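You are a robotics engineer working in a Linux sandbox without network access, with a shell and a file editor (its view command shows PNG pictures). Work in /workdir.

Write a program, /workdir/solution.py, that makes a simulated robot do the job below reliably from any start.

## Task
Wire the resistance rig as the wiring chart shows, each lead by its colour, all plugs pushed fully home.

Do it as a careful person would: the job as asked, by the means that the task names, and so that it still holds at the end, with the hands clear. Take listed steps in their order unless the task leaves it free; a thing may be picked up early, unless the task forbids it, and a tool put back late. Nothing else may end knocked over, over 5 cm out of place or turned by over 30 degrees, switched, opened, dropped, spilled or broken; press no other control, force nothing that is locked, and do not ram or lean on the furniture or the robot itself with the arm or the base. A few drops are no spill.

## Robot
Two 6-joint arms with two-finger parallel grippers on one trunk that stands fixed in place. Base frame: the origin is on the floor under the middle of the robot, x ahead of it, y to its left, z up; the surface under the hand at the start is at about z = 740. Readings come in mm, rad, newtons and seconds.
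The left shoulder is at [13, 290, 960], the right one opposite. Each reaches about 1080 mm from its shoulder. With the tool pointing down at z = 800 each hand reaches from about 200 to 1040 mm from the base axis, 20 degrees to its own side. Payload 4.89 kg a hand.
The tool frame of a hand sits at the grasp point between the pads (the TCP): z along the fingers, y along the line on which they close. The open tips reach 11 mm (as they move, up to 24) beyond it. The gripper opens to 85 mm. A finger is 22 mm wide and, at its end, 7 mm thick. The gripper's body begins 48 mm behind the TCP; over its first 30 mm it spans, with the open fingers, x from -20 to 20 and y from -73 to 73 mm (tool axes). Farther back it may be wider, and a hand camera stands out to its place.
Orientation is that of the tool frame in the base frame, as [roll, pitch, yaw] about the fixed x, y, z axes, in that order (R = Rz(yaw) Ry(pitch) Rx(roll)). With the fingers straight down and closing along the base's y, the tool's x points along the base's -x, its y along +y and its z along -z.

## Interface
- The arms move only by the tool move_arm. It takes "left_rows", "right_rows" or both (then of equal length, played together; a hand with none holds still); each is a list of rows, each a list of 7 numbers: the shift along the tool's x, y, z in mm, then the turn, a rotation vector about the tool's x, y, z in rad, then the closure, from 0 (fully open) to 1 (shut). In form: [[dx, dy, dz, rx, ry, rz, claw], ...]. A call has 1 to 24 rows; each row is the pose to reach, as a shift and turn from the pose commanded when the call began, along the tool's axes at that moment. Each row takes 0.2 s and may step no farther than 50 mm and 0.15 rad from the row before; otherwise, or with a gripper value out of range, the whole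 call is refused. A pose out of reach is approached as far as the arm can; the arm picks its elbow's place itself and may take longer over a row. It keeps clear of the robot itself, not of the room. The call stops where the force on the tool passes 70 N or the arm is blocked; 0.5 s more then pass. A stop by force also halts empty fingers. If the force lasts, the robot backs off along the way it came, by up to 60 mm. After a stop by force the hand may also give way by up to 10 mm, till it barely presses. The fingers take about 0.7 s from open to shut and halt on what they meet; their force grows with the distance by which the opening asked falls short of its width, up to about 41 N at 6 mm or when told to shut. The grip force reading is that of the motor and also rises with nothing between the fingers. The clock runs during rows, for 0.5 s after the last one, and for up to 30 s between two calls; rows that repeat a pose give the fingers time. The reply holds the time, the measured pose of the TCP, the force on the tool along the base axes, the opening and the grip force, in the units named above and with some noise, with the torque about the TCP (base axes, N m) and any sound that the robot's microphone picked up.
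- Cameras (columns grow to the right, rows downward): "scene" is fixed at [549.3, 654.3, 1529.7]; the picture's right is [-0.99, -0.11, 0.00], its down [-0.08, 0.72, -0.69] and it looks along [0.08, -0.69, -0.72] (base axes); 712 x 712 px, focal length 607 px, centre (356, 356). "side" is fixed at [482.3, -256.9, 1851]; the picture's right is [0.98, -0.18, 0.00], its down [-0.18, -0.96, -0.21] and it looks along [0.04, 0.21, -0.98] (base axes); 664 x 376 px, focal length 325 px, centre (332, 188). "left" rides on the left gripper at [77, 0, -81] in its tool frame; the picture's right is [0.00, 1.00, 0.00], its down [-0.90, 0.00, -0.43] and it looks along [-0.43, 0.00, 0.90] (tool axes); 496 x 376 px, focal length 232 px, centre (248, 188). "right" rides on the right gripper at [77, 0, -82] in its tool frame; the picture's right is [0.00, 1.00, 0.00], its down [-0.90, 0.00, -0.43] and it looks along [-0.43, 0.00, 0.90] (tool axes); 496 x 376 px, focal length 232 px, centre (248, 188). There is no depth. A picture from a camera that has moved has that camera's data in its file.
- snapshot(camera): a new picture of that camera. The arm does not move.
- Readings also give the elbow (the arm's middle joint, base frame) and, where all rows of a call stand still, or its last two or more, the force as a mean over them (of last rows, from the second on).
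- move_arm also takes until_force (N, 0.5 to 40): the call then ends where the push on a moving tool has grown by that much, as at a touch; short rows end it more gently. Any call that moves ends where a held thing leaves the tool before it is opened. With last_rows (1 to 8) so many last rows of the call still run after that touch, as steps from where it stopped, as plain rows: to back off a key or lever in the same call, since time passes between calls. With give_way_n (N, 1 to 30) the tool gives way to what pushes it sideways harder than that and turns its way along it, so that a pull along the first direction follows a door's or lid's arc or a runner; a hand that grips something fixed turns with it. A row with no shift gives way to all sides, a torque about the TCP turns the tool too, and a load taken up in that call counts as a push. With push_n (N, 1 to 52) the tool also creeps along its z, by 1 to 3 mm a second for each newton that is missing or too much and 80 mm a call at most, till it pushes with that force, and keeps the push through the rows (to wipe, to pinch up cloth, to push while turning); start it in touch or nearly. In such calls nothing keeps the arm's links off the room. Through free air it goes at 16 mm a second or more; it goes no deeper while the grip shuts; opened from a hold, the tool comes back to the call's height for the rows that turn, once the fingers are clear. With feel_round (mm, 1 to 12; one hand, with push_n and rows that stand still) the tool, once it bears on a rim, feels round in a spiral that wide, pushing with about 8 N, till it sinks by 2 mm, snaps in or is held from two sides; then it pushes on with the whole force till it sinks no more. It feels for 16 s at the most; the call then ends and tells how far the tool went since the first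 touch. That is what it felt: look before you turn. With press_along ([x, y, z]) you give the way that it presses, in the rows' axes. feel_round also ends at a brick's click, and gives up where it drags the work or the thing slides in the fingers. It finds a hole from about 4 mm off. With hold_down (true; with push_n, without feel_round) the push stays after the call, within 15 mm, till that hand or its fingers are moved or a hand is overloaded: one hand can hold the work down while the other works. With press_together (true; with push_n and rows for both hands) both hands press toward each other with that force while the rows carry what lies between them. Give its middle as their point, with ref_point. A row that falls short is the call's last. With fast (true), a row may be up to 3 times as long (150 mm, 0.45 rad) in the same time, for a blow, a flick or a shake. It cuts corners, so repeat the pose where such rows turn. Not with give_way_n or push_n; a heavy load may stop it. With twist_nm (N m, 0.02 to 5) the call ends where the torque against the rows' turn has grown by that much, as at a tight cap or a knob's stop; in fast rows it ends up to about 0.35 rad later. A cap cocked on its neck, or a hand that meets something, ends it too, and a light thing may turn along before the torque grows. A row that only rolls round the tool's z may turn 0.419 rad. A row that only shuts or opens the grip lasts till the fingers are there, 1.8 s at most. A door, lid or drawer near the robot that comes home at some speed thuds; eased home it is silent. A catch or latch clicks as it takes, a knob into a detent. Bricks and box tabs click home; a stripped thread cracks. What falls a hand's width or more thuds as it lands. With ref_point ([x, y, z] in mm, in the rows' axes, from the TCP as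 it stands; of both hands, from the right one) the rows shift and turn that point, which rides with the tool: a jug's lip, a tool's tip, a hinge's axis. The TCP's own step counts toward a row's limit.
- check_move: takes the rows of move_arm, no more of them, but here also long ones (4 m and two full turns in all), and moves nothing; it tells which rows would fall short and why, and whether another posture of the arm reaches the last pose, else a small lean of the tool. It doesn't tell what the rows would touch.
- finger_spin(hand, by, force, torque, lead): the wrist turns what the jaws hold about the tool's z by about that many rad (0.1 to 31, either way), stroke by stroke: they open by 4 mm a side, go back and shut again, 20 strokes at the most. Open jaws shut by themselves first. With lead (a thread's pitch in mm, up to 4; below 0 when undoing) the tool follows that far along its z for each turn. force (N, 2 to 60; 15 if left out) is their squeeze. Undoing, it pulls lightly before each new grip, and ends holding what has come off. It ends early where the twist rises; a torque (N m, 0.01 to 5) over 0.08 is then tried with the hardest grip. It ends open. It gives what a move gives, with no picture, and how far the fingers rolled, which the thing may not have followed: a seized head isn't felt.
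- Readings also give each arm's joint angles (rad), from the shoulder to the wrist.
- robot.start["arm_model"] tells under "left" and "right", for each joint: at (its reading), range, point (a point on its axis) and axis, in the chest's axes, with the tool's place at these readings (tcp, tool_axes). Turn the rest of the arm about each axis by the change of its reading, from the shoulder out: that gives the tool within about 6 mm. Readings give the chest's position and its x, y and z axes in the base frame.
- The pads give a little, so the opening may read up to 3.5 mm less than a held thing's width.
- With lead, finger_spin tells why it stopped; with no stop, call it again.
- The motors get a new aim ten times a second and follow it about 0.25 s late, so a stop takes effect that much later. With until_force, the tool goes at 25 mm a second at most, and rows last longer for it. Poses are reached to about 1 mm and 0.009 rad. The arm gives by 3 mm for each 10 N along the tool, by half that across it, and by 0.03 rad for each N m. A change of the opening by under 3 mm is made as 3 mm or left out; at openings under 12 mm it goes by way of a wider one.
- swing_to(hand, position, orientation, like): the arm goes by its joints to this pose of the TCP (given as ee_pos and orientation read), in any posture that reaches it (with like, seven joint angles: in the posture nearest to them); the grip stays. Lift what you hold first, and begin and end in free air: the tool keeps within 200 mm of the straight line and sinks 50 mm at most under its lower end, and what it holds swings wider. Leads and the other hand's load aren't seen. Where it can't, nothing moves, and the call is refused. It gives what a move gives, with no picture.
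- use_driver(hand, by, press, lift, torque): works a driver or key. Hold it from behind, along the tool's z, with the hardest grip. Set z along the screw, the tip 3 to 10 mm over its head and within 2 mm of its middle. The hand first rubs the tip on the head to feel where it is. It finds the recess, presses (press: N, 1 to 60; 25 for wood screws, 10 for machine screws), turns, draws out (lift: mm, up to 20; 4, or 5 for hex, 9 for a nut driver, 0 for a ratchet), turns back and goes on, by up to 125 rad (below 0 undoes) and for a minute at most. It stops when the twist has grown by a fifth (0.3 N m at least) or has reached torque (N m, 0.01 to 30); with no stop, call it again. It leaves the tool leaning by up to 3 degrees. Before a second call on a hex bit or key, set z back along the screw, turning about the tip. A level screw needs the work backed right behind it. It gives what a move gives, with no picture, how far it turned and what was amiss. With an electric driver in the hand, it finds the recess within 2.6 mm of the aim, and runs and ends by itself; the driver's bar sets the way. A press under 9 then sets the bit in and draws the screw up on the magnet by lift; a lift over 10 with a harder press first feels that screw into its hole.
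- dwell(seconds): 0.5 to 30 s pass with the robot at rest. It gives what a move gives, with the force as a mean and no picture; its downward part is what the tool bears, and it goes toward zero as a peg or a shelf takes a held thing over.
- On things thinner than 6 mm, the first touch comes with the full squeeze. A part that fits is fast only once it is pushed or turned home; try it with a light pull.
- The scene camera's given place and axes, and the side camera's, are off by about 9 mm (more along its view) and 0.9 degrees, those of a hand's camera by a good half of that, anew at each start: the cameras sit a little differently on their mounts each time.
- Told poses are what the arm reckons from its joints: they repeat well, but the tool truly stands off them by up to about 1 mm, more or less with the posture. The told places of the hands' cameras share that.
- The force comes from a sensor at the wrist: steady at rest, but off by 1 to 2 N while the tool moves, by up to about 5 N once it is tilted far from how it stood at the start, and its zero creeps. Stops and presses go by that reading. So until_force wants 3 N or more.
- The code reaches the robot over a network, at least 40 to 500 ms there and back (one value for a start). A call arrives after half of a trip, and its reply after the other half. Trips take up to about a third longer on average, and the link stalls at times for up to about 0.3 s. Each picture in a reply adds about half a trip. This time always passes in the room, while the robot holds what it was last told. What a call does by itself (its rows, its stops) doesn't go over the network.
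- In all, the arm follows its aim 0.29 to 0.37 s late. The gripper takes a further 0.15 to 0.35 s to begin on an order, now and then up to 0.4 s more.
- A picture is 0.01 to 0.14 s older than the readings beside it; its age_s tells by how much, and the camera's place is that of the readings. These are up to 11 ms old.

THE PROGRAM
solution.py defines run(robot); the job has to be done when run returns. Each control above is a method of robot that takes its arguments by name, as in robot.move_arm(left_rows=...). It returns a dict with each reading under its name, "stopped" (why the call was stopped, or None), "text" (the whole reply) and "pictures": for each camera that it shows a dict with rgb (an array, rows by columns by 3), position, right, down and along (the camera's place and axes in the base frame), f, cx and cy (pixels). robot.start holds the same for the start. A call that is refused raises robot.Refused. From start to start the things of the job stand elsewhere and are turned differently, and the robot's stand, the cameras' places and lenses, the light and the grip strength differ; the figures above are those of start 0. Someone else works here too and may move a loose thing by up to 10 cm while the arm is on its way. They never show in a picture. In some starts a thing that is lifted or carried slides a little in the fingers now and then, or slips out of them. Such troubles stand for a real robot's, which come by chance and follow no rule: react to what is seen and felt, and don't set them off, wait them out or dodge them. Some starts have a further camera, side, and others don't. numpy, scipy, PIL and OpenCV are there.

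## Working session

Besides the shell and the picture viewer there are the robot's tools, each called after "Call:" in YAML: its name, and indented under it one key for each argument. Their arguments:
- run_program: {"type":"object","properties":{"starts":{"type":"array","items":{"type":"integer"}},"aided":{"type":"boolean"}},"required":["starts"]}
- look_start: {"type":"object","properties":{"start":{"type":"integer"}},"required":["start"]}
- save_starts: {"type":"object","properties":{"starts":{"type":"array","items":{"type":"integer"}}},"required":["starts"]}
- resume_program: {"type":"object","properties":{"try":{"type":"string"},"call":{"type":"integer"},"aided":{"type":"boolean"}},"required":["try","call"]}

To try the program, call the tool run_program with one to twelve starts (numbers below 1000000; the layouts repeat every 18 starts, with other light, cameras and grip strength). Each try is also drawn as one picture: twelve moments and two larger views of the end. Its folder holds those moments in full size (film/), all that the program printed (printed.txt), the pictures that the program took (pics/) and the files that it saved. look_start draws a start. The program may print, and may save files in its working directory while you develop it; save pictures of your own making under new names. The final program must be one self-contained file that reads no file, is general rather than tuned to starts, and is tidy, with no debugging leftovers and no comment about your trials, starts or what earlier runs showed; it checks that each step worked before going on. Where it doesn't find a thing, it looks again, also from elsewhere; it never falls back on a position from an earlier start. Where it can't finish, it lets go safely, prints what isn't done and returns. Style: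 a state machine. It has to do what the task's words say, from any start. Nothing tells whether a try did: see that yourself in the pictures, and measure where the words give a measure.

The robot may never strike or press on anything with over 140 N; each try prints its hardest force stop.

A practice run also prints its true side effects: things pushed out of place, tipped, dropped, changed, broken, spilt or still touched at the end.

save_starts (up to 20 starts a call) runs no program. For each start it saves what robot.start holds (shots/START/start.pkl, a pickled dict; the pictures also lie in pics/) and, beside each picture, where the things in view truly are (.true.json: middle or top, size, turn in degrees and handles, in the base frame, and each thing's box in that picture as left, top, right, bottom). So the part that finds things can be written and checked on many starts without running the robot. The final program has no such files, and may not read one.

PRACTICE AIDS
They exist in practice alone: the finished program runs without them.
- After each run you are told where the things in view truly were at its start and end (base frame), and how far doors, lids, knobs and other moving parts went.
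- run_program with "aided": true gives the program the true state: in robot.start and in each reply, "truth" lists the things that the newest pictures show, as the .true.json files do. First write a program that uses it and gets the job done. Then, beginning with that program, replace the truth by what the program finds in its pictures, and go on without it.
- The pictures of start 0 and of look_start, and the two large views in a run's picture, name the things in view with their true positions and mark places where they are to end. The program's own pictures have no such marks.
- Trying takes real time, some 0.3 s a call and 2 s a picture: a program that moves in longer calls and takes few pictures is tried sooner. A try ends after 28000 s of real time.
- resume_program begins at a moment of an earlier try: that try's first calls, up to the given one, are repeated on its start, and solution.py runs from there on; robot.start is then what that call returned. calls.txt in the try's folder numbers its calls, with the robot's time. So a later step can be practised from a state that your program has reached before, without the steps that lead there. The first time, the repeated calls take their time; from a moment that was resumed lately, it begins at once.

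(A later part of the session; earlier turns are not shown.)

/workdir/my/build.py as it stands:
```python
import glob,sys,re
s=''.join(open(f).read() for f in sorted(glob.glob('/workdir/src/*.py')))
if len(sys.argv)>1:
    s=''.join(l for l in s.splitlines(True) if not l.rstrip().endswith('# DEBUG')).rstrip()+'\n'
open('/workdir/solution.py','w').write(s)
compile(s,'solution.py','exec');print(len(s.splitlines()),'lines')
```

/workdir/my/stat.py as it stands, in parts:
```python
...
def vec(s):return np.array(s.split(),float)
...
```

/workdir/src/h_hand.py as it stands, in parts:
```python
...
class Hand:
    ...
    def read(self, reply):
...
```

```bash
cd /workdir && cat src/j_job.py
```

```text
# ---------------------------------------------------------------- the job

@dataclass
class Task:
    """A hand takes a piece to a socket or, with no socket, to a clear place on the bench."""
    hand: Hand
    piece: Piece
    socket: int = None
    lead_in: float = 0.0  # from a bit of cable to its plug
    spot: np.ndarray = None


@dataclass
class Hold:
    """Where the tip of a held plug's pin is in the tool frame, and the tool's tilt at which the plug lies level."""
    tip: np.ndarray
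    tilt: float


class Wiring:
    """The state machine. Each state does one step, checks it and returns the next state."""

    def __init__(self, robot):
        self.robot = robot
        self.hands = Hand(robot, "left"), Hand(robot, "right")
        self.rig = None
        self.colours = None  # the chart's colour for each socket
        self.seated = {}  # for each socket with a plug, the hand that put it there
        self.standouts = defaultdict(list)  # for each socket, what the last round of looks has shown
        self.regrasps = 0
        self.bench = None
        self.loose = {}
        self.shunned = []
        self.task = None
        self.hold = None
        self.setbacks = 0
        self.rounds = 0

    def run(self):
        state = self.survey
        while state:
            try:
                say("==", state.__name__, self.task and (self.task.hand.side, self.task.piece.colour, self.task.socket))  # DEBUG
                state = state()
            except (Trouble, self.robot.Refused) as trouble:
                print(f"{state.__name__}: {trouble}")
                say("TROUBLE", state.__name__, trouble)  # DEBUG
                self.setbacks += 1
                state = self.recover if self.setbacks <= MOST_SETBACKS else self.finish
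                if self.setbacks > MOST_SETBACKS + 2:
                    break
        self.report()

    # ------------------------------------------------------------ helpers

    def at(self, ahead, left, up, yaw=0.0, tilt=0.0, roll=0.0):
        return pose(self.rig.place(ahead, left, up), self.rig.yaw + yaw, tilt, roll)

    def travel(self, hand, *waypoints, **options):
        """Move one hand; it is a setback if it does not get there."""
        stopped = hand.go(*waypoints, **options)
        if stopped:
            raise Trouble(stopped)

    def look_with_both(self, goal):
        """Take each hand to goal(hand), and a picture there."""
        move({hand: [hand.within_reach(goal(hand))] for hand in self.hands}, hold=1)
        return [hand.look() for hand in self.hands]

    def parking(self, hand):
        return self.at(-290, 480 * hand.sign, 340)

    def make_room(self, hand, *waypoints):
        """Move a hand through free air while the other gets out of its way."""
        other = next(other for other in self.hands if other is not hand)
        stopped = move({hand: waypoints, other: [self.parking(other)]}, hold=1)
        if stopped:
            raise Trouble(stopped)

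    def on_bench(self, view, points):
        """Which points have the bench behind them in this view, not the fingers or the rig."""
        pixels = view.project(points)
        return (pixels[..., 1] < CLEAR_ROWS) & (self.rig.local(view.on_plane(pixels, self.rig.origin))[..., 0] < -2)

    def open_sockets(self, colour):
        return [index for index, wanted in enumerate(self.colours) if wanted == colour and index not in self.seated]

    def lead_sockets(self, colour):
        return self.rig.sockets[[wanted == colour for wanted in self.colours]]

    def anchors(self, colour):
        return [self.rig.sockets[socket] for socket in self.seated if self.colours[socket] == colour]

    def lead_length(self, colour):
        return max(SHORTEST_LEAD, np.linalg.norm(np.subtract(*self.lead_sockets(colour))) + LEAD_SLACK)

    def seated_middle(self, socket):
        return self.rig.sockets[socket] - BARREL_END * self.rig.inward

    def grasp_pose(self, middle, yaw):
        point = middle - GRASP_SETBACK * heading(yaw)
        return pose([*point[:2], self.rig.origin[2] + GRASP_HEIGHT], yaw, GRASP_TILT)

    def socket_pose(self, socket):
        """The pose of a hand round a seated plug."""
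        grasp = self.grasp_pose(self.seated_middle(socket), self.rig.yaw)
        return shifted(grasp, (SOCKET_HEIGHT - PLUG_RADIUS) * UP)

    def in_socket(self, depth):
        """The pose that puts the held plug level, with its pin this deep in its socket."""
        angles = self.rig.yaw, self.hold.tilt
        tip = self.rig.sockets[self.task.socket] + depth * self.rig.inward
        return pose(tip - tool_axes(*angles) @ self.hold.tip, *angles)

    def pin_place(self):
        """Where the held pin's tip is from its socket: inward, to the left and up."""
        hand = self.task.hand
        tip = hand.pose[:3] + tool_axes(*hand.pose[3:]) @ self.hold.tip
        return (tip - self.rig.sockets[self.task.socket]) @ self.rig.axes

    def can_grasp(self, hand, piece):
        grasp = self.grasp_pose(piece.middle, piece.yaw)
        outline = self.rig.local(grasp[:3] + HAND_OUTLINE @ tool_axes(*grasp[3:]).T)
        return outline[:, 0].max() < -5 and hand.reaches(shifted(grasp, HOVER * UP))

    def lying_plugs(self, patch, views, colour):
        """The plugs of a colour in a patch, without the one that is seated."""
        ghosts = [view.on_plane(view.project(self.seated_middle(socket)), patch.origin)
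                  for view in views for socket in self.seated if self.colours[socket] == colour]
        return [plug for plug in patch.find_plugs(colour) if all(plug.distance(ghost) > 30 for ghost in ghosts)]

    def clear_spot(self, colour, cost):
        """The place on the bench that best combines room round it with a low cost(place), after its whole cost."""
        room = ndimage.distance_transform_edt(self.bench.seen & ~self.bench.others(colour)) * self.bench.step
        spots, room = self.bench.points[::15, ::15].reshape(-1, 3), room[::15, ::15].ravel()
        ahead, left, _ = self.rig.local(spots).T
        fit = (ahead > -260) & (ahead < -130) & (np.abs(left) < 470)
        costs = [cost(spot) - 8 * min(free, 45) - 4 * min(free, 90) for spot, free in zip(spots[fit], room[fit])]
        say("  spot", self.rig.local(spots[fit][np.argmin(costs)]).round(), "room", room[fit][np.argmin(costs)].round(), "cost", round(min(costs)))  # DEBUG
        return min(costs), spots[fit][np.argmin(costs)]

    def out_of_reach(self, spot, socket):
        """How far a plug lying at this spot is from the reach of a hand that can seat it in the socket."""
        grasp = shifted(self.grasp_pose(spot, self.rig.yaw), HOVER * UP)
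        return min((max(0.0, 50 - hand.slack(grasp)) for hand in self.hands if hand.reaches(self.socket_pose(socket))),
                   default=0.0)

    def check_grip(self):
        hand, piece = self.task.hand, self.task.piece
        if not max(0.5, 2 * piece.radius - 3.6) < hand.width < 2 * piece.radius + 1.2:
            raise Trouble(f"the fingers do not hold the {piece.colour} lead as they should")

    def release(self, hand):
        """Open the fingers, and lift them off."""
        hand.go(hand.pose)
        hand.grip(max(PLUG_OPENING, hand.width + 8))
        hand.go(shifted(hand.aim, HOVER * UP - 6 * heading(hand.aim[3])), step=30, hold=1)

    # ------------------------------------------------------------ finding the rig

    def survey(self):
        """Find the sockets, and with them how the hands' cameras sit on their mounts."""
        for hand in self.hands:
            hand.opening = PLUG_OPENING
        ahead, aside = SURVEY_PLACES[self.setbacks % len(SURVEY_PLACES)]
        views = self.look_with_both(lambda hand: pose([ahead, aside * hand.sign, NOMINAL_BENCH_Z + 220], tilt=0.65))
        self.rig = Rig(socket_row(views, NOMINAL_BENCH_Z + SOCKET_HEIGHT, 1))
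        try:
            for ahead, left, up, yaw, roll in SURVEY_VIEWS:
                views += self.look_with_both(
                    lambda hand: self.at(ahead, left + 220 * hand.sign, up, yaw, 0.35, roll))
            sockets, mounts = self.rig.sockets, {hand.side: np.zeros(6) for hand in self.hands}
            for reach in (14, 6):
                sockets, mounts = adjust(views, sockets, mounts, reach)
            sockets, mounts = adjust(views, socket_row(views, sockets[0, 2], 2), mounts, 6)
        finally:
            self.rig = None
        if len(sockets) != SOCKET_COUNT:
            raise Trouble(f"{len(sockets)} sockets are seen instead of {SOCKET_COUNT}")
        self.rig = Rig(sockets)
        for hand in self.hands:
            hand.mount = mounts[hand.side]
        say("  rig", self.rig.origin.round(1), self.rig.local(sockets)[:, 1].round(1), mounts)  # DEBUG
        return self.read_chart

    def read_chart(self):
        grouping = groups(self.rig.local(self.rig.sockets)[:, 1])
        for hand in self.hands:
            for ahead, up in ((100, 250), (60, 230), (120, 290)):
                goal = hand.within_reach(self.at(ahead, 0, up, tilt=0.95))
                self.make_room(hand, self.at(-100, 200 * hand.sign, 260, tilt=0.5), goal)
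                self.colours = read_chart(hand.look(), grouping)
                if self.colours:
                    hand.go(self.at(-100, 200 * hand.sign, 280, tilt=0.5))
                    return self.inspect
        raise Trouble("the chart cannot be read")

    # ------------------------------------------------------------ choosing what to do

    def inspect(self):
        """Map the leads on the bench."""
        self.task = None
        self.rounds += 1
        if self.rounds > MOST_ROUNDS:
            return self.finish
        if len(self.seated) == SOCKET_COUNT:
            return self.verify
        ahead, aside, up = WATCH_PLACES[self.setbacks % len(WATCH_PLACES)]
        views = self.look_with_both(lambda hand: self.at(ahead, aside * hand.sign, up))
        self.bench = Patch(views, self.rig.place(0, 0, PLUG_RADIUS), self.rig.yaw,
                           (-335, 0), (-620, 620), 1.0, self.on_bench)
        self.loose = {colour: self.lying_plugs(self.bench, views, colour)[:len(self.open_sockets(colour))]
                      for colour in COLOURS if self.open_sockets(colour)}
        say("  loose", *[f"{p.colour} {self.rig.local(p.middle)[:2].round()} {p.yaw:.2f} s{p.score:.2f} c{self.bench.crowding(p):.0f};" for ps in self.loose.values() for p in ps])  # DEBUG
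        draw(f"map{self.rounds:02d}", self.bench, [p for ps in self.loose.values() for p in ps])  # DEBUG
        return self.choose

    def choose(self):
        """Finish a lead that is begun; else begin with one that is short, on top and easy to take."""
        begun = [colour for colour in self.loose if len(self.open_sockets(colour)) == 1]
        options = [option for colour in begun or self.loose
                   for option in (*self.plug_tasks(colour), *self.cable_tasks(colour))]
        if not options:
            raise Trouble("no lead is seen that can be taken")
        self.task = min(options, key=lambda option: option[0] + self.reluctance(option[1].piece))[1]
        return self.approach

    def reluctance(self, piece):
        """The cost of trying again what has failed."""
        alike = [old for old in self.shunned if old.colour == piece.colour and old.is_plug == piece.is_plug]
        return sum(2200 if old.distance(piece.middle) < 15 else 0 if piece.is_plug else 700 for old in alike)

    def plug_tasks(self, colour):
        span = np.linalg.norm(np.subtract(*self.lead_sockets(colour)))
        for plug in self.loose[colour]:
            crowding = self.bench.crowding(plug)
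            cost = span + 80 * self.bench.stretches(colour) + 3 * crowding + 2500 * (crowding > 40)
            cost += 100 * abs(wrap(plug.yaw - self.rig.yaw)) + 2000 * max(0.0, 0.7 - plug.score)
            for hand in self.hands:
                if not self.can_grasp(hand, plug):
                    continue
                strain = hand.strain(self.grasp_pose(plug.middle, plug.yaw))
                yield cost + strain + 1000, Task(hand, plug)
                for socket in self.open_sockets(colour):
                    if hand.reaches(self.socket_pose(socket)):
                        stretch = hand.strain(self.socket_pose(socket))
                        way = plug.distance(self.rig.sockets[socket])
                        yield cost + strain + stretch + 0.1 * way, Task(hand, plug, socket)

    def cable_tasks(self, colour):
        """Ways to draw a plug that cannot be taken out into the open by its cable."""
        anchors = self.anchors(colour)
        for bit in self.bench.find_cables(colour):
            if any(bit.distance(anchor) < 140 for anchor in anchors):
                continue
            cost, lead_in = 2000 + 10 * self.bench.crowding(bit), 100.0
            plug = min(self.loose[colour], key=lambda plug: plug.distance(bit.middle), default=None)
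            if plug:
                lead_in = plug.distance(bit.middle)
                if (plug.middle - bit.middle) @ heading(bit.yaw) < 0:
                    bit.yaw = wrap(bit.yaw + np.pi)
                cost += 3 * abs(lead_in - 65) + 200 * abs(wrap(bit.yaw - plug.yaw))
                cost += 4 * abs((plug.middle - bit.middle) @ heading(plug.yaw + np.pi / 2))
            else:
                cost += 800 - min((bit.distance(anchor) for anchor in anchors), default=0.0)
            for hand in self.hands:
                if self.can_grasp(hand, bit):
                    strain = hand.strain(self.grasp_pose(bit.middle, bit.yaw))
                    yield cost + strain, Task(hand, bit, lead_in=min(lead_in, 100.0))

    # ------------------------------------------------------------ taking a piece

    def approach(self):
        """Hover over the piece and find it again from close by."""
        task, hand = self.task, self.task.hand
        hand.opening = PLUG_OPENING
        for _ in range(3):
            sought = task.piece
            self.make_room(hand, shifted(self.grasp_pose(sought.middle, sought.yaw), HOVER * UP))
            view = hand.look()
            origin = np.r_[sought.middle[:2], self.rig.origin[2] + sought.radius]
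            patch = Patch([view], origin, sought.yaw, (-75, 50), (-50, 50), 1.0, self.on_bench)
            task.piece = self.find_again(view, patch, sought)
            say("  hover", task.piece.middle.round(1), round(task.piece.yaw, 3), "moved", (task.piece.middle - sought.middle).round(1), "crowd", patch.crowding(task.piece), "score", task.piece.score)  # DEBUG
            draw(f"hover{self.rounds:02d}", patch, [task.piece])  # DEBUG
            if task.piece.distance(sought.middle) < 10 and abs(wrap(task.piece.yaw - sought.yaw)) < 0.3:
                break
        untried = not self.reluctance(task.piece)
        if untried and patch.crowding(task.piece) > 40 or not self.can_grasp(hand, task.piece):
            self.shunned.append(task.piece)
            raise Trouble(f"there is no room for the fingers at the {sought.colour} lead")
< truncated lines 294-339 >
...r) - tether for anchor in self.anchors(colour)]
            return (0.5 * abs(task.piece.distance(spot) - 90) + 20 * max(0.0, 20 - hand.slack(laying))
                    + 10 * min(self.out_of_reach(spot, socket) for socket in self.open_sockets(colour))
                    + 20 * max(0.0, -self.rig.local(laying[:3])[0] - 300)
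                    + sum(max(20 * excess, -excess - 80, 0.0) for excess in excesses)
                    + sum(self.side_cost(spot, anchor, self.open_sockets(colour)[0]) for anchor in self.anchors(colour)))

        return self.clear_spot(colour, cost)[1] - task.lead_in * self.rig.inward

    def side_cost(self, spot, fixed_end, socket):
        """The cost of laying a lead's free end here: it lies without a loop well out on its own socket's side."""
        out, wanted = (self.rig.local(np.array([spot, self.rig.sockets[socket]])) - self.rig.local(fixed_end))[:, 1]
        return 3 * np.clip(170 - out * np.sign(wanted), 0, 220)

    def destination(self):
        """Where a carry ends: before the socket, or over the place to set the piece down."""
        if self.task.socket is None:
            return shifted(self.grasp_pose(self.task.spot, self.rig.yaw), 100 * UP + 20 * self.rig.inward)
        return shifted(self.in_socket(-105), 35 * UP)

    def haul(self, *waypoints):
        """Carry the held piece, gently enough to stop if its lead catches."""
        self.travel(self.task.hand, *map(self.task.hand.within_reach, waypoints), step=30, until_force=LEAD_PULL)
        self.check_grip()

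    def aloft(self, ahead, left, up):
        return self.at(ahead, left, up, tilt=HANG_TILT)

    def landing(self, socket, length):
        """The best place for the far plug of a hanging lead whose held end goes to this socket, after its cost."""
        task, hand, colour = self.task, self.task.hand, self.task.piece.colour
        near = task.spot if socket is None else self.rig.sockets[socket]
        far = max(self.open_sockets(colour), key=lambda socket: np.linalg.norm(self.rig.sockets[socket] - near))
        strain = 0.0 if socket is None else hand.strain(self.socket_pose(socket))

        def cost(spot):
            ahead, left, _ = self.rig.local(spot)
            return (strain + 0.2 * np.linalg.norm(spot - self.rig.sockets[far]) + 10 * self.out_of_reach(spot, far)
                    + 10 * max(0.0, 20 - hand.slack(self.aloft(ahead + 30, left, length + HANG_EXTRA + 30)))
                    + self.side_cost(spot, near, far) + 5 * max(0.0, np.linalg.norm(spot - near) - (length - 90)))

        return self.clear_spot(colour, cost)

    def lay_out(self):
        """Lift the whole lead clear of the others, and lay it on top with its far plug in the open."""
        task, hand, aloft = self.task, self.task.hand, self.aloft
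        length = self.lead_length(task.piece.colour) - task.lead_in
        hang = length + HANG_EXTRA
        sockets = [socket for socket in self.open_sockets(task.piece.colour)
                   if task.socket is not None and hand.reaches(self.socket_pose(socket))]
        landings = {socket: self.landing(socket, length) for socket in sockets or [None]}
        task.socket = min(landings, key=lambda socket: landings[socket][0])
        say("  lays for", task.socket)  # DEBUG
        ahead, left, _ = self.rig.local(landings[task.socket][1]) + [30, 0, 0]
        source, target = self.rig.local(hand.pose[:3])[1], self.rig.local(self.destination()[:3])[1]
        self.haul(shifted(hand.aim, HOVER * UP), aloft(-170, source, 0.6 * hang), aloft(-170, source, hang + 20))
        self.travel(hand, hand.within_reach(aloft(ahead, left, hang + 30)), step=20, hold=4)
        self.travel(hand, hand.within_reach(aloft(ahead, left, hang)),
                    self.at(max(ahead - 90, -270), 0.85 * left + 0.15 * target, hang - 150, tilt=0.8),
                    hand.within_reach(self.destination()), step=15, hold=1)
        self.check_grip()
        return self.set_down if task.socket is None else self.align

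    def carry(self):
        """Take the held end over the other leads, while the rest of its lead stays."""
        start, goal = self.task.hand.aim, self.destination()
        self.haul(shifted(start, HOVER * UP + 0.1 * (goal - start)[:3]), shifted(goal, 50 * UP), goal)
        return self.set_down if self.task.socket is None else self.align

    def set_down(self):
        hand = self.task.hand
        hand.go(hand.within_reach(shifted(self.grasp_pose(self.task.spot, self.rig.yaw), UP)), step=10, until_force=5)
        self.release(hand)
        return self.inspect

    # ------------------------------------------------------------ seating a plug

    def look_in_hand(self):
        """How the plug seems to sit in the fingers (shift in the tool frame, pitch, yaw), and the misfit."""
        hand, hold = self.task.hand, self.hold
        view, axes = hand.look(), tool_axes(*hand.pose[3:])
        middle = hand.pose[:3] + axes @ (hold.tip - PIN_TIP * tool_axes(tilt=hold.tilt).T @ heading(0))
        gap = view.project(middle)[0]
        fingertips = view.project(hand.pose[:3] + axes @ [11, 0, 24])[1]

        def usable(view, points):
            column, row = np.moveaxis(view.project(points), -1, 0)
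            return (row < fingertips - 3) | (np.abs(column - gap) < 7)

        def placed(values):
            return middle + axes @ values[:3], axes @ tool_axes(tilt=hold.tilt + values[3]).T @ heading(values[4])

        patch = Patch([view], middle, hand.pose[3], (-50, 36), (-20, 20), 0.5, usable)
        starts = [[slide, 0, 0, turn, 0] for slide in range(-12, 13, 3) for turn in (0, -0.25, 0.25)]
        keep(f"held{self.rounds:02d}_1", view={**view.__dict__, "rgb": view.rgb.astype(np.uint8)}, pose=hand.pose, hold=hold.__dict__, colour=self.task.piece.colour)  # DEBUG
        return fit_outline(view, patch, self.task.piece.colour, placed, [4, 0.5, 0.5, 0.04, 0.02], starts, blur=0.005)

    def align(self):
        """See how the plug sits in the fingers; if it has slid, it is laid down to be taken anew."""
        hand = self.task.hand
        self.hold.tip[1] = hand.aside
        (slide, aside, _, pitch, yaw), misfit = self.look_in_hand()
        say("  held change", np.round([slide, aside + hand.aside, 0, pitch, yaw], 2), "misfit", round(misfit, 3))  # DEBUG
        if (abs(slide) > 2.5 or pitch < -0.05) and self.regrasps < 2:
            self.regrasps += 1
            return self.put_aside
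        if misfit < 0.05 and abs(yaw) < 0.045:
            hand.aside += aside
        self.hold.tip[1] = hand.aside
        return self.enter

    def enter(self):
        """Put the pin into the socket, feeling for the hole if it meets the ring."""
        hand = self.task.hand
        self.hold.tilt -= 0.01
        hand.snapped = False
        self.travel(hand, shifted(self.in_socket(-20), 15 * UP), self.in_socket(-5), step=20, hold=1)
        hand.go(self.in_socket(10), step=2, until_force=ENTRY_TOUCH)
        say("  entry depth", self.pin_place()[0].round(1), "off", self.pin_place()[1:].round(1))  # DEBUG
        if self.pin_place()[0] < ENTERED_DEPTH:
            hand.go(hand.aim, hold=2, push_n=FEELING_PUSH, feel_round=6,
                    press_along=(tool_axes(*hand.aim[3:]).T @ self.rig.inward).tolist())
            say("  entry depth", self.pin_place()[0].round(1), "off", self.pin_place()[1:].round(1), "felt")  # DEBUG
        self.check_grip()
        return self.push_home if self.pin_place()[0] > MOUTH_DEPTH + 1.5 else self.withdraw

    def push_home(self):
        """Push the plug in till it snaps. It sticks unless it is level, so its pitch is sought by how far it gets."""
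        hand, hold, socket = self.task.hand, self.hold, self.task.socket
        _, left, up = self.pin_place()
        hold.tip -= tool_axes(*hand.pose[3:]).T @ self.rig.axes @ [0, left, up]
        pitches = np.arange(-16, 31) / 100
        likeliest = np.interp(up, (-4, -0.7, 0.7, 4.5), (-0.08, -0.004, 0.004, 0.22))
        tilts, odds = hold.tilt + pitches, 1 / (1 + ((pitches - likeliest) / 0.05) ** 2)
        for _ in range(MOST_PUSHES):
            tilt = tilts[ndimage.uniform_filter1d(odds, 5).argmax()]
            if tilt != hold.tilt:
                drawn_back, hold.tilt = self.in_socket(MOUTH_DEPTH), tilt
                hand.go(drawn_back, self.in_socket(MOUTH_DEPTH), step=3)
            hand.go(self.in_socket(PIN_LENGTH + 12), step=2, until_force=SEATING_PUSH)
            say("  pushed", round(self.pin_place()[0] - PIN_LENGTH, 1), hand.snapped, round(tilt - tilts[16], 2))  # DEBUG
            self.check_grip()
            if hand.snapped:
                return self.let_go_of_plug
            error, near = np.abs(tilts - tilt), self.pin_place()[0] > NEARLY_LEVEL_DEPTH
            odds *= np.where(error < 0.025, 0.02, np.where((error < 0.075) == near, 1.0, 0.2))
        return self.withdraw

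    def let_go_of_plug(self):
        """Leave a plug in its socket, and note where the hand truly found that."""
        hand, socket = self.task.hand, self.task.socket
        across = self.rig.axes[:, 1]
        self.rig.sockets[socket] += (hand.pose[:3] - self.rig.sockets[socket]) @ across * across
        self.release(hand)
        self.seated[socket] = hand
        self.standouts.clear()
        self.shunned, self.regrasps = [], 0
        return self.inspect

    def withdraw(self):
        """Draw a plug that does not go home back out of its socket."""
        hand = self.task.hand
        print(f"The {self.task.piece.colour} plug does not go home; it is taken out to be grasped anew.")
        self.travel(hand, shifted(hand.pose, -35 * self.rig.inward), step=5)
        self.travel(hand, shifted(hand.aim, 25 * UP - 25 * self.rig.inward), step=20)
        self.check_grip()
        return self.put_aside

    def put_aside(self):
        task = self.task
        task.piece.middle = task.hand.pose[:3]
        task.socket, task.spot = None, self.place_to_set_down()
        return self.carry

    # ------------------------------------------------------------ the last round

    def standout(self, hand, socket):
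        """How far the plug in a socket stands out from the panel, or 0 if the picture does not tell."""
        self.make_room(hand, hand.within_reach(shifted(self.socket_pose(socket), HOVER * UP - 6 * self.rig.inward)))
        view, middle = hand.look(), self.seated_middle(socket)

        def placed(values):
            return middle + self.rig.axes @ [-values[0], values[1], 0], self.rig.inward

        patch = Patch([view], middle, self.rig.yaw, (-60, 14), (-20, 20), 0.5, self.on_bench)
        starts = [[out, 0] for out in range(0, 18, 3)]
        values, misfit = fit_outline(view, patch, self.colours[socket], placed, [8, 0.5], starts)
        say("  standout", socket, hand.side, values.round(1), round(misfit, 3), "- -")  # DEBUG
        draw(f"seat{self.rounds:02d}_{socket}", patch, [])  # DEBUG
        return np.clip(values[0], 0, PIN_LENGTH) if misfit < 0.2 else 0.0

    def is_home(self, socket):
        """Whether a plug that has had a last press is seen home, or nearly so and that press did not move it."""
        looks = self.standouts[socket]
        return len(looks) > 1 and (looks[-1] < HOME_STANDOUT or looks[-2] - 0.4 < looks[-1] < 1.6 * HOME_STANDOUT)

    def verify(self):
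        """Look at each plug and press it once more, as a pull on a lead may have drawn it out a little."""
        def unsettled(socket):
            return not self.is_home(socket) and len(self.standouts[socket]) <= MOST_PRESSES

        socket = min(filter(unsettled, self.seated), default=None)
        if socket is None:
            return self.finish
        hand = self.seated[socket]
        standout = self.standout(hand, socket)
        self.standouts[socket].append(standout)
        if not unsettled(socket):
            return self.verify
        middle = self.seated_middle(socket) - max(standout, 1.0) * self.rig.inward
        self.task = Task(hand, Piece(self.colours[socket], middle, self.rig.yaw), socket)
        return self.press_again

    def press_again(self):
        """Take hold of a plug in its socket and push it firmly; one that is loose or gone is seated anew."""
        hand, plug, socket = self.task.hand, self.task.piece, self.task.socket
        shift = plug.middle - self.seated_middle(socket)
        hand.opening, hand.snapped = PLUG_OPENING, False
        self.close_on(hand, plug, shifted(self.socket_pose(socket), shift))
        if hand.width < 1.4 * PLUG_RADIUS or np.linalg.norm(shift) > LOOSE_STANDOUT:
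            del self.seated[socket]
            self.check_grip()
            return self.push_home
        hand.go(shifted(hand.pose, 12 * self.rig.inward - shift), step=2, until_force=SEATING_PUSH)
        say("  pressed", self.pin_place().round(1), hand.snapped)  # DEBUG
        self.release(hand)
        return self.verify

    # ------------------------------------------------------------ endings

    def let_go(self):
        """Lay down what a hand still holds, and lift both hands off the work."""
        for hand in self.hands:
            if hand.opening == 0:
                ahead, left, up = self.rig.local(hand.pose[:3])
                if hand.width > 0.5 and up > GRASP_HEIGHT + 10:
                    over = self.at(np.clip(ahead, -260, -110), left, max(up, 90), tilt=hand.pose[4])
                    hand.go(hand.within_reach(over), step=20, until_force=LEAD_PULL)
                    hand.go(hand.within_reach(self.grasp_pose(over[:3], self.rig.yaw)), step=15, until_force=6)
                self.release(hand)
            elif self.rig and self.rig.local(hand.pose[:3])[2] < GRASP_HEIGHT + HOVER:
                hand.go(shifted(hand.aim, HOVER * UP))

    def recover(self):
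        self.let_go()
        return self.survey if not self.rig else self.read_chart if not self.colours else self.inspect

    def finish(self):
        self.let_go()
        if self.rig:
            move({hand: [self.parking(hand)] for hand in self.hands})
        self.robot.snapshot(camera="scene")  # DEBUG
        return None

    def report(self):
        if not self.colours:
            print("Not done: no lead is plugged in, as the sockets or the chart could not be made out.")
            return
        names = [f"{socket + 1} ({colour})" for socket, colour in enumerate(self.colours)]
        empty = [name for socket, name in enumerate(names) if socket not in self.seated]
        unsure = [name for socket, name in enumerate(names) if not self.is_home(socket)]
        if empty:
            print("Not done: these sockets, counted from the left, have no plug:", ", ".join(empty))
        elif unsure:
            print("Not done: the plugs in these sockets, counted from the left, may not be home:", ", ".join(unsure))
        else:
            print("The rig is wired as the chart shows, and all plugs are home.")


def run(robot):
    Wiring(robot).run()
```

```bash
cd /workdir && sed -n 290,342p src/j_job.py; cat src/z_debug.py; cat my/stat.py my/score.py
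```

```text
        untried = not self.reluctance(task.piece)
        if untried and patch.crowding(task.piece) > 40 or not self.can_grasp(hand, task.piece):
            self.shunned.append(task.piece)
            raise Trouble(f"there is no room for the fingers at the {sought.colour} lead")
        return self.grasp

    def find_again(self, view, patch, sought):
        if sought.is_plug:
            plugs = self.lying_plugs(patch, [view], sought.colour)
            found = min(plugs, key=lambda plug: plug.distance(sought.middle), default=None)
            if found:
                close = Patch([view], found.middle, found.yaw, (-42, 30), (-18, 18), 0.5, self.on_bench)
                return refine_plug(view, close, found)
        else:
            found = patch.cable_at(sought.colour, sought.middle)
            if found:
                found.yaw = wrap(found.yaw + np.pi * (np.cos(found.yaw - sought.yaw) < 0))
                return found
        self.shunned.append(sought)
        raise Trouble(f"the {sought.colour} lead is not where it was seen")

    def close_on(self, hand, piece, goal):
        """Bring the fingers down round a piece and shut them."""
        self.travel(hand, shifted(goal, 45 * UP), step=20)
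        hand.go(goal, step=5, until_force=6)
        if hand.pose[2] > goal[2] + piece.radius:
            raise Trouble("the fingers came down on something")
        hand.grip(0.0)
        tip = piece.middle + PIN_TIP * heading(hand.pose[3])
        self.hold = Hold(tool_axes(*hand.pose[3:]).T @ (tip - hand.pose[:3]) * [1, 0, 1], hand.pose[4])

    def grasp(self):
        task, piece = self.task, self.task.piece
        self.shunned.append(piece)
        self.close_on(task.hand, piece, self.grasp_pose(piece.middle, piece.yaw))
        self.check_grip()
        if task.socket is None:
            task.spot = self.place_to_set_down()
        return self.carry if self.anchors(piece.colour) else self.lay_out

    # ------------------------------------------------------------ carrying

    def place_to_set_down(self):
        """A place in the open for the held end, within reach of a hand that can seat it."""
        task, hand, colour = self.task, self.task.hand, self.task.piece.colour
        tether = self.lead_length(colour) - task.lead_in - 80

        def cost(spot):
            laying = self.grasp_pose(spot - task.lead_in * self.rig.inward, self.rig.yaw)
            excesses = [np.linalg.norm(laying[:3] - anchor) - tether for anchor in self.anchors(colour)]
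            return (0.5 * abs(task.piece.distance(spot) - 90) + 20 * max(0.0, 20 - hand.slack(laying))
                    + 10 * min(self.out_of_reach(spot, socket) for socket in self.open_sockets(colour))
                    + 20 * max(0.0, -self.rig.local(laying[:3])[0] - 300)


def say(*words):  # DEBUG
    with open("log.txt", "a") as file:  # DEBUG
        print(*words, file=file)  # DEBUG
def log_move(reply, parts, options):  # DEBUG
    heard = [l for l in reply["text"].split("\n") if "heard" in l]  # DEBUG
    for h, part in parts.items():  # DEBUG
        e = h.pose - part[-1]  # DEBUG
        say("   .", reply["clock"], h.side[0], "to %.0f %.0f %.0f|%.2f %.2f" % tuple(part[-1][:5]), "err %.1f %.1f %.1f|%.3f %.3f" % tuple(e[:5]), "F %.0f %.0f %.0f" % tuple(h.force), "w", h.width, options or "", (reply["stopped"] or "")[:90], *heard)  # DEBUG
def keep(name, **things):  # DEBUG
    import pickle  # DEBUG
    pickle.dump(things, open(name + ".pkl", "wb"))  # DEBUG
def draw(name, patch, pieces):  # DEBUG
    im = np.full(patch.seen.shape + (3,), 255.0)  # DEBUG
    for c, v in dict(red=(255,0,0), yellow=(255,220,0), green=(0,170,0), blue=(0,60,255), black=(0,0,0)).items():  # DEBUG
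        a = (patch.cover[c] * (patch.cover[c] > 0.25))[..., None]; im = im * (1 - a) + a * np.array(v)  # DEBUG
    im[~patch.seen] = 200; im = im.astype(np.uint8)  # DEBUG
    px = lambda P: (int(((P - patch.origin) @ heading(patch.yaw + np.pi / 2) - patch.across[0]) / patch.step), int(((P - patch.origin) @ heading(patch.yaw) - patch.along[0]) / patch.step))  # DEBUG
    for p in pieces: cv2.line(im, px(p.middle), px(p.middle + 32 * heading(p.yaw)), (255, 0, 255), 1)  # DEBUG
    cv2.imwrite(name + ".png", im[::-1, ::-1, ::-1])  # DEBUG
import sys,glob,re,numpy as np
def vec(s):return np.array(s.split(),float)
for d in sorted(glob.glob(f'/workdir/runs/{sys.argv[1]}_start*'),key=lambda d:int(d.split('start')[1])):
    if len(sys.argv)>2 and d.split('start')[1] not in sys.argv[2:]:continue
    o=[];r=0
    for l in open(d+'/log.txt'):
        if l.startswith('  loose'):r+=1
        if l.startswith('== grasp'):t=eval(l[9:]);o.append(f'\n{r} {t[0][0]}{t[1][:3]}{t[2] if t[2] is not None else "-"}')
        if l.startswith('== lay_out'):o.append('L')
        if l.startswith('== put_aside'):o.append('A')
        if l.startswith('== press_again'):o.append('PRESS')
        if l.startswith('TROUBLE'):o.append('!'+l.split()[1])
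        if l.startswith('  held'):
            v=vec(re.search(r'change \[(.*?)\]',l)[1]);m=float(l.split()[-1])
            o.append(f'x{v[0]:+.1f} y{v[1]:+.1f} p{v[3]:+.2f}'+(f' w{v[4]:+.2f}' if abs(v[4])>0.025 else '')+(f' m{m:.2f}' if m>0.05 else ''))
        if 'entry depth' in l:o.append('e'+re.sub(r' +',' ',l[14:].strip().replace(' off ','').replace('[ ','[')))
        if 'pushed' in l:o.append('P'+l.split()[1]+l.split()[2][0])
        if l.startswith('  standout'):
            v=vec(re.search(r'\[(.*?)\]',l)[1]);m=float(l.split()[-3]);o.append(f's{l.split()[1]}:{v[0]:.1f}'+(f'(m{m:.2f})' if m>0.15 else ''))
    print(d[14:],' '.join(o))
import sys,glob,re
for d in sorted(glob.glob(f'/workdir/runs/{sys.argv[1]}_start*'),key=lambda d:int(d.split('start')[1])):
    try:L=open(d+'/log.txt').read().split('\n')
    except: print(d,'no log');continue
    t=[l.split()[1] for l in L if l.startswith('   .')][-1]
    T=[l[8:75] for l in L if l.startswith('TROUBLE')]
    print(d[14:],'t',t,'rounds',sum(l.startswith('  loose') for l in L),'aside',sum(l.startswith('== set_down') for l in L),'entries',sum('entry depth' in l for l in L),'pushes',sum('pushed' in l for l in L),'nosnap',sum('pushed' in l and 'False' in l for l in L),*['\n     '+x for x in T])
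```

```bash
cd /workdir && cat src/b_sock.py src/c_chart.py src/d_plug.py
```

```text
# ---------------------------------------------------------------- sockets

class Rig:
    """The row of sockets from left to right, and the bench in front of it."""

    def __init__(self, sockets):
        self.sockets = np.array(sockets)
        left = self.sockets[0] - self.sockets[-1]
        self.yaw = np.arctan2(-left[0], left[1])
        self.origin = (self.sockets[0] + self.sockets[-1]) / 2 - SOCKET_HEIGHT * UP
        self.axes = np.column_stack([heading(self.yaw), heading(self.yaw + np.pi / 2), UP])
        self.inward = self.axes[:, 0]

    def place(self, ahead, left, up):
        """A point given from the foot of the panels' middle."""
        return self.origin + self.axes @ [ahead, left, up]

    def local(self, points):
        return (points - self.origin) @ self.axes


def ring_candidates(view, z):
    """Places at height z where the view shows a pale upright ring on a darker face."""
    pale = view.rgb.min(2)
    xs, ys = np.arange(560.0, 1040.0, 1.5), np.arange(-700.0, 700.0, 1.5)
    centres = grid(z * UP, heading(0), xs, heading(np.pi / 2), ys)
    across = heading(np.pi / 2)

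    def circle(radius):
        turns = np.arange(10) * np.pi / 5
        return np.stack([view.sample(pale, centres + radius * (np.cos(a) * across + np.sin(a) * UP))
                         for a in turns])

    ring, face, hole = circle(6.3), circle(13.5), view.sample(pale, centres)
    level = ring.mean(0) + 10
    contrast = (ring.min(0) - np.sort(face, 0)[-2]) / level
    score = np.nan_to_num(np.minimum(contrast, 2 * (ring.mean(0) - hole) / level + 0.1))
    return [centres[at] for at in peaks(score, 0.12, 13)]


def locate_ring(view, guess, yaw, reach=6.0):
    """The pixel at the middle of the socket ring near guess, or None if it is not seen whole."""
    step, half = 0.25, 12.0
    across = heading(yaw + np.pi / 2)
    span = np.arange(-half - reach, half + reach + step / 2, step)
    patch = view.sample(view.rgb.min(2), grid(guess, UP, span, across, span))
    if np.isnan(patch).any():
        return None
    core = np.arange(-half, half + step / 2, step)
    radius = np.hypot(core[:, None], core[None, :])
    blur = 0.7 * np.linalg.norm(guess - view.position) / view.f / step
    model = cv2.GaussianBlur(((radius < RING_RADIUS) & (radius > 2.7)).astype(np.float32), (0, 0), blur)
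    match = cv2.matchTemplate(patch, model, cv2.TM_CCOEFF_NORMED, mask=(radius < half).astype(np.float32))
    match = np.nan_to_num(match, posinf=0, neginf=0)
    i, j = np.unravel_index(match.argmax(), match.shape)
    if match[i, j] < 0.85 or not (0 < i < len(match) - 1 and 0 < j < len(match) - 1):
        return None
    shift = [k + 0.5 * (a - c) / (a - 2 * b + c)
             for k, (a, b, c) in ((i, match[i - 1:i + 2, j]), (j, match[i, j - 1:j + 2]))]
    return view.project(guess + (shift[0] * step - reach) * UP + (shift[1] * step - reach) * across)


def socket_row(views, z, least_views):
    """Places in one row, from left to right, where enough views show a ring."""
    sightings = [(view, locate_ring(view, guess, 0.0, 8)) for view in views for guess in ring_candidates(view, z)]
    rings = np.array([view.on_plane(pixel, z * UP) for view, pixel in sightings if pixel is not None])
    if len(rings) < 6:
        raise Trouble("no row of sockets is seen")
    slants = np.arange(-0.2, 0.21, 0.02)[:, None]
    depths = rings[:, 0] - slants * rings[:, 1]
    misses = np.abs(depths - np.median(depths, 1, keepdims=True))
    rings = rings[misses[np.minimum(misses, 25).sum(1).argmin()] < 30]
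    rings = rings[np.argsort(-rings[:, 1])]
    clusters = np.split(rings, np.nonzero(np.diff(rings[:, 1]) < -25)[0] + 1)
    row = [np.median(cluster, 0) for cluster in clusters if len(cluster) >= least_views]
    if len(row) < 6:
        raise Trouble("too few sockets are seen")
    return np.array(row)


def adjust(views, sockets, mounts, reach):
    """Fit a straight level row of sockets, and both cameras' mounts, to the rings in the views."""
    yaw = Rig(sockets).yaw
    sightings = [(view, index, locate_ring(view, socket, yaw, reach))
                 for view in views for index, socket in enumerate(sockets)]
    sightings = [sighting for sighting in sightings if sighting[2] is not None]
    if len(sightings) < 2.5 * len(sockets):
        raise Trouble("the sockets are not seen clearly")

    def unpack(values):
        x, slant, z, ys = *values[12:15], values[15:]
        return (np.column_stack([x + slant * ys, ys, np.full(len(ys), z)]),
                {"left": values[:6], "right": values[6:12]})

    def misfit(values):
        row, trial = unpack(values)
        for view in views:
            view.remount(trial[view.side])
        return np.concatenate([view.project(row[index]) - pixel for view, index, pixel in sightings]
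                              + [0.3 * mount / np.repeat([4.0, 0.008], 3) for mount in trial.values()]
                              + [0.001 * (row[:, 1] - sockets[:, 1])])

    start = np.r_[mounts["left"], mounts["right"], sockets[:, 0].mean(), 0.0, sockets[0, 2], sockets[:, 1]]
    values = least_squares(misfit, least_squares(misfit, start, x_scale="jac").x,
                           loss="soft_l1", f_scale=0.3, x_scale="jac").x
    error = np.median(np.abs(misfit(values)[:2 * len(sightings)]))
    say("adjust", len(sightings), np.bincount([s[1] for s in sightings]), round(error, 3), np.round(values[12:15], 4))  # DEBUG
    if error > 0.5:
        raise Trouble("the views of the sockets disagree")
    return unpack(values)


# ---------------------------------------------------------------- the chart

def groups(places):
    """Sizes of the clusters into which sorted places along a line fall."""
    gaps = np.abs(np.diff(places))
    return tuple(np.diff([-1, *np.nonzero(gaps > 1.5 * np.median(gaps))[0], len(gaps)]))


def read_chart(view, grouping):
    """The lead colour at each terminal of the chart, from left to right, or None.

    A line across the paper just under the terminals cuts ten wires, two of each colour."""
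    rgb = cv2.GaussianBlur(view.rgb[:CLEAR_ROWS], (1, 3), 0)
    pale = rgb.min(2)
    white = np.median(rgb[pale > np.percentile(pale, 80)], 0)
    paper = ndimage.grey_closing((rgb / white).min(2), size=(1, 13))
    cover = colour_cover(rgb / white / np.maximum(paper, 0.05)[..., None])
    ink = np.stack([cover[colour] * (paper > 0.75) for colour in COLOURS], -1)
    height, width = paper.shape
    columns = np.arange(width)[::-1]
    votes = {}
    for slope in np.arange(-0.15, 0.151, 0.015):
        for row in range(height):
            line = ink[np.clip(np.round(row + slope * (columns - width / 2)).astype(int), 0, height - 1), columns]
            marks = [span for span, in ndimage.find_objects(ndimage.label(line.max(1) > 0.35)[0])]
            if len(marks) != SOCKET_COUNT or groups([span.start + span.stop for span in marks]) != grouping:
                continue
            wiring = tuple(COLOURS[line[span].sum(0).argmax()] for span in marks)
            if all(wiring.count(colour) == 2 for colour in COLOURS):
                votes[wiring] = votes.get(wiring, 0) + 1
    best = max(votes, key=votes.get, default=None)
    return best if best and votes[best] >= max(5, 0.8 * sum(votes.values())) else None


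# ---------------------------------------------------------------- leads and plugs

class Piece:
    """A plug, or a bit of cable: its colour, its middle and the way to its pin."""

    def __init__(self, colour, middle, yaw, radius=PLUG_RADIUS, score=0.0):
        self.colour, self.middle, self.yaw = colour, np.array(middle, float), wrap(yaw)
        self.radius, self.score = radius, score
        self.is_plug = radius == PLUG_RADIUS

    def distance(self, point):
        return np.linalg.norm((self.middle - point)[:2])


class Patch:
    """Views resampled on a level plane, and how far each lead colour covers each of its cells."""

    def __init__(self, views, origin, yaw, along, across, step, usable):
        self.origin, self.yaw, self.step = origin, yaw, step
        self.along, self.across = np.arange(*along, step), np.arange(*across, step)  # DEBUG
        self.points = grid(origin, heading(yaw), np.arange(*along, step),
                           heading(yaw + np.pi / 2), np.arange(*across, step))
        nearest = np.full(self.points.shape[:2], np.inf)
        relative = np.ones(self.points.shape, np.float32)
        for view in views:
            rgb = view.sample(view.rgb, self.points)
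            seen = np.isfinite(rgb).all(2) & usable(view, self.points)
            if seen.sum() < 100:
                continue
            distance = np.where(seen, np.linalg.norm(self.points - view.position, axis=2), np.inf)
            relative[distance < nearest] = self.relative_to_ground(rgb, seen)[distance < nearest]
            nearest = np.minimum(nearest, distance)
        self.seen = np.isfinite(nearest)
        self.cover = colour_cover(relative)
        self.relative = relative  # DEBUG

    def relative_to_ground(self, rgb, seen):
        """Colours divided by that of the bench around, which takes out colour cast and shade."""
        pale = rgb[seen].min(1)
        balanced = np.nan_to_num(rgb / np.median(rgb[seen][pale >= np.median(pale)], 0)).astype(np.float32)
        size = int(31 / self.step) | 1
        ground = cv2.medianBlur(np.where(seen, balanced.min(2), np.float32(0.8)), 5)
        ground = cv2.morphologyEx(ground, cv2.MORPH_CLOSE, np.ones((size, size), np.uint8))
        return balanced / np.maximum(ground, 0.05)[..., None]

    def mask(self, colour):
        return self.cover[colour] > (0.5 if colour == "black" else 0.33)

    def others(self, colour):
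        """Cells covered by the other leads, without the dark fringe along this one."""
        tinted = np.any([self.mask(other) for other in LEAD_TINTS if other != colour], 0)
        if colour == "black":
            return tinted
        fringe = ndimage.binary_dilation(self.mask(colour), iterations=int(round(3 / self.step)))
        return tinted | self.mask("black") & ~fringe

    def stretches(self, colour):
        """Into how many stretches other leads, lying on top of it, cut this one."""
        labels, _ = ndimage.label(self.mask(colour), np.ones((3, 3)))
        return int((np.bincount(labels.ravel())[1:] * self.step ** 2 > 80).sum())

    def crowding(self, piece):
        """The area of lead that lies over a piece or where the fingers come down beside it."""
        found = 0
        for cells, free in ((self.others(piece.colour), 0), (self.mask(piece.colour), piece.radius + 4)):
            offset = self.points[cells] - piece.middle
            along, across = np.abs(offset @ heading(piece.yaw)), np.abs(offset @ heading(piece.yaw + np.pi / 2))
            found += ((along < 14) & (across >= free) & (across < piece.radius + 13)).sum()
        return found * self.step ** 2

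    def find_plugs(self, colour):
        """Plugs of this colour that lie on the plane, the clearest first."""
        own = self.cover[colour].astype(np.float32)
        hidden = np.max([self.cover[other] for other in COLOURS if other != colour], 0).astype(np.float32)
        thick = cv2.GaussianBlur(own, (0, 0), 4 / self.step)
        half, slack = int(46 / self.step), int(12 / self.step)
        padded = [np.pad(layer, half + slack) for layer in (own, hidden)]
        turns = np.arange(48) * np.pi / 24
        templates = [plug_template(turn, half, self.step) for turn in turns]
        found = []
        for i, j in peaks(thick, 0.5, int(15 / self.step))[:12]:
            window, cut = (layer[i:i + 2 * (half + slack) + 1, j:j + 2 * (half + slack) + 1] for layer in padded)
            scores = np.array([cv2.matchTemplate(window, inside - outside, cv2.TM_CCORR)
                               + 0.5 * cv2.matchTemplate(cut, inside, cv2.TM_CCORR) for inside, outside in templates])
            k, di, dj = np.unravel_index(scores.argmax(), scores.shape)
            at = np.clip([i + di - slack, j + dj - slack], 0, np.array(own.shape) - 1)
            found.append(Piece(colour, self.points[tuple(at)], self.yaw + turns[k], score=scores.max()))
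        plugs = []
        for plug in sorted(found, key=lambda plug: -plug.score):
            if plug.score > 0.55 and all(plug.distance(other.middle) > 12 for other in plugs):
                plugs.append(plug)
        return plugs

    def cable_at(self, colour, point):
        """The plain, single cable of this colour that passes near the point, or None."""
        cells = self.points[self.mask(colour)]
        for _ in range(2):
            near = cells[np.linalg.norm((cells - point)[:, :2], axis=1) < 14]
            if len(near) * self.step ** 2 < 40:
                return None
            point = near.mean(0)
        spread, directions = np.linalg.eigh(np.cov(near[:, :2].T))
        if spread[0] > 2.2 ** 2 or spread[1] < 6.5 ** 2:
            return None
        return Piece(colour, point, np.arctan2(directions[1, 1], directions[0, 1]), CABLE_RADIUS)

    def find_cables(self, colour):
        """Bits of this colour's cable, about one for each centimetre."""
        cells = self.points[self.mask(colour)]
        _, firsts = np.unique(np.round(cells / 10), axis=0, return_index=True)
        return [bit for bit in (self.cable_at(colour, cells[first]) for first in firsts) if bit]


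@lru_cache(maxsize=None)
def plug_template(turn, half, step):
    """Weights for where a plug seen from above shows its colour, and where it does not."""
    cells = np.arange(-half, half + 1) * step
    along = cells[:, None] * np.cos(turn) + cells[None, :] * np.sin(turn)
    across = np.abs(cells[None, :] * np.cos(turn) - cells[:, None] * np.sin(turn))
    barrel = (np.abs(along) < BARREL_END) & (across < PLUG_RADIUS - 0.5)
    tail = (along < -BARREL_END) & (along > BOOT_END - 12) & (across < np.where(along > BOOT_END, 3.5, 1.8))
    flanks = (np.abs(along) < BARREL_END) & (across > PLUG_RADIUS + 1.5) & (across < PLUG_RADIUS + 5)
    shoulders = (along < -BARREL_END - 3) & (along > BOOT_END) & (across > 5.5) & (across < 9)
    ahead = (along > BARREL_END + 2) & (along < PIN_TIP + 10) & (across < 7) & ((across > 2.5) | (along > PIN_TIP + 2))
    inside = 0.8 * barrel / barrel.sum() + 0.2 * tail / tail.sum()
    outside = 0.3 * flanks / flanks.sum() + 0.15 * shoulders / shoulders.sum() + 0.4 * ahead / ahead.sum()
    return inside.astype(np.float32), outside.astype(np.float32)


def outline_distance(view, points, middle, direction):
    """How far points on a level plane lie outside the outline of a plug, as the view shows it there."""
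    side = unit(np.cross(UP, direction))
    turns = np.arange(20)[:, None] * np.pi / 10
    circle = np.cos(turns) * side + np.sin(turns) * np.cross(direction, side)
    distance = np.inf
    for ends in (((BARREL_END, PLUG_RADIUS), (-BARREL_END, PLUG_RADIUS)), ((-BARREL_END, 4.4), (BOOT_END, 2.9)),
                 ((BOOT_END, CABLE_RADIUS), (BOOT_END - 10, CABLE_RADIUS))):
        rims = np.vstack([middle + at * direction + radius * circle for at, radius in ends])
        edges = ConvexHull(view.on_plane(view.project(rims), points[0])[:, :2]).equations
        distance = np.minimum(distance, (points[:, :2] @ edges[:, :2].T + edges[:, 2]).max(1))
    return distance


def fit_outline(view, patch, colour, placed, spread, starts=None, blur=1.0):
    """Fit the parameters of placed(parameters) -> (middle, direction) to a plug's outline in the patch.

    spread is how far each is expected from zero, and blur how far the outline may seem swollen or shrunk.
    Returns the parameters, and the share of the outline that misfits."""
    cells = patch.seen & ~patch.others(colour)
    points, shown = patch.points[cells], np.clip((patch.cover[colour][cells] - 0.25) / 0.55, 0, 1)
    if len(points) < 100:
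        return np.zeros(len(spread)), 1.0
    starts, spread = [np.r_[start, 0] for start in starts or [np.zeros(len(spread))]], np.r_[spread, blur]

    def misfit(values, chosen):
        model = expit((values[-1] - outline_distance(view, points[chosen], *placed(values))) / 0.4)
        return np.r_[model - shown[chosen], values / spread]

    values = min(starts, key=lambda start: np.sum(misfit(start, slice(None, None, 3)) ** 2))
    for _ in range(2):
        middle, direction = placed(values)
        near = np.abs(outline_distance(view, points, middle, direction)) < 3.5
        near &= (points - middle) @ direction > BOOT_END - 4
        if near.sum() < 100:
            return values[:-1], 1.0
        fit = least_squares(misfit, values, x_scale=spread, max_nfev=15, args=(near,))
        values = fit.x
    say("  swell", values[-1].round(2))  # DEBUG
    return values[:-1], float(np.mean(np.abs(fit.fun) > 0.5)) if abs(values[-1]) < 1.1 else 1.0


def refine_plug(view, patch, plug):
    """A lying plug with its pose fitted to a close view, if that shows its outline."""
    def placed(values):
        return plug.middle + [values[0], values[1], 0], heading(plug.yaw + values[2])

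    values, misfit = fit_outline(view, patch, plug.colour, placed, [5, 5, 0.2])
    say("  misfit", round(misfit, 3), values.round(2))  # DEBUG
    return Piece(plug.colour, placed(values)[0], plug.yaw + values[2], score=plug.score) if misfit < 0.25 else plug
```

```bash
cd /workdir && python3 - <<'E'
s=open('my/stat.py').read()
s=s.replace("""o.append('P'+l.split()[1]+l.split()[2][0])""","""o.append('P'+l.split()[1]+l.split()[2][0]+(('@'+l.split()[3]) if len(l.split())>3 and float(l.split()[3]) else ''))
        if l.startswith('  lays for'):o.append('>'+l.split()[2])
        if l.startswith('  pressed'):o.append('p%.1f'%vec(re.search(r'\\[(.*?)\\]',l)[1])[0]+('SNAP' if 'True' in l else ''))""")
s=s.replace("""        if l.startswith('== press_again'):o.append('PRESS')\n""","")
open('my/stat.py','w').write(s)
E
python3 my/build.py && cp -r src my/src_015
```

```text
1225 lines
```

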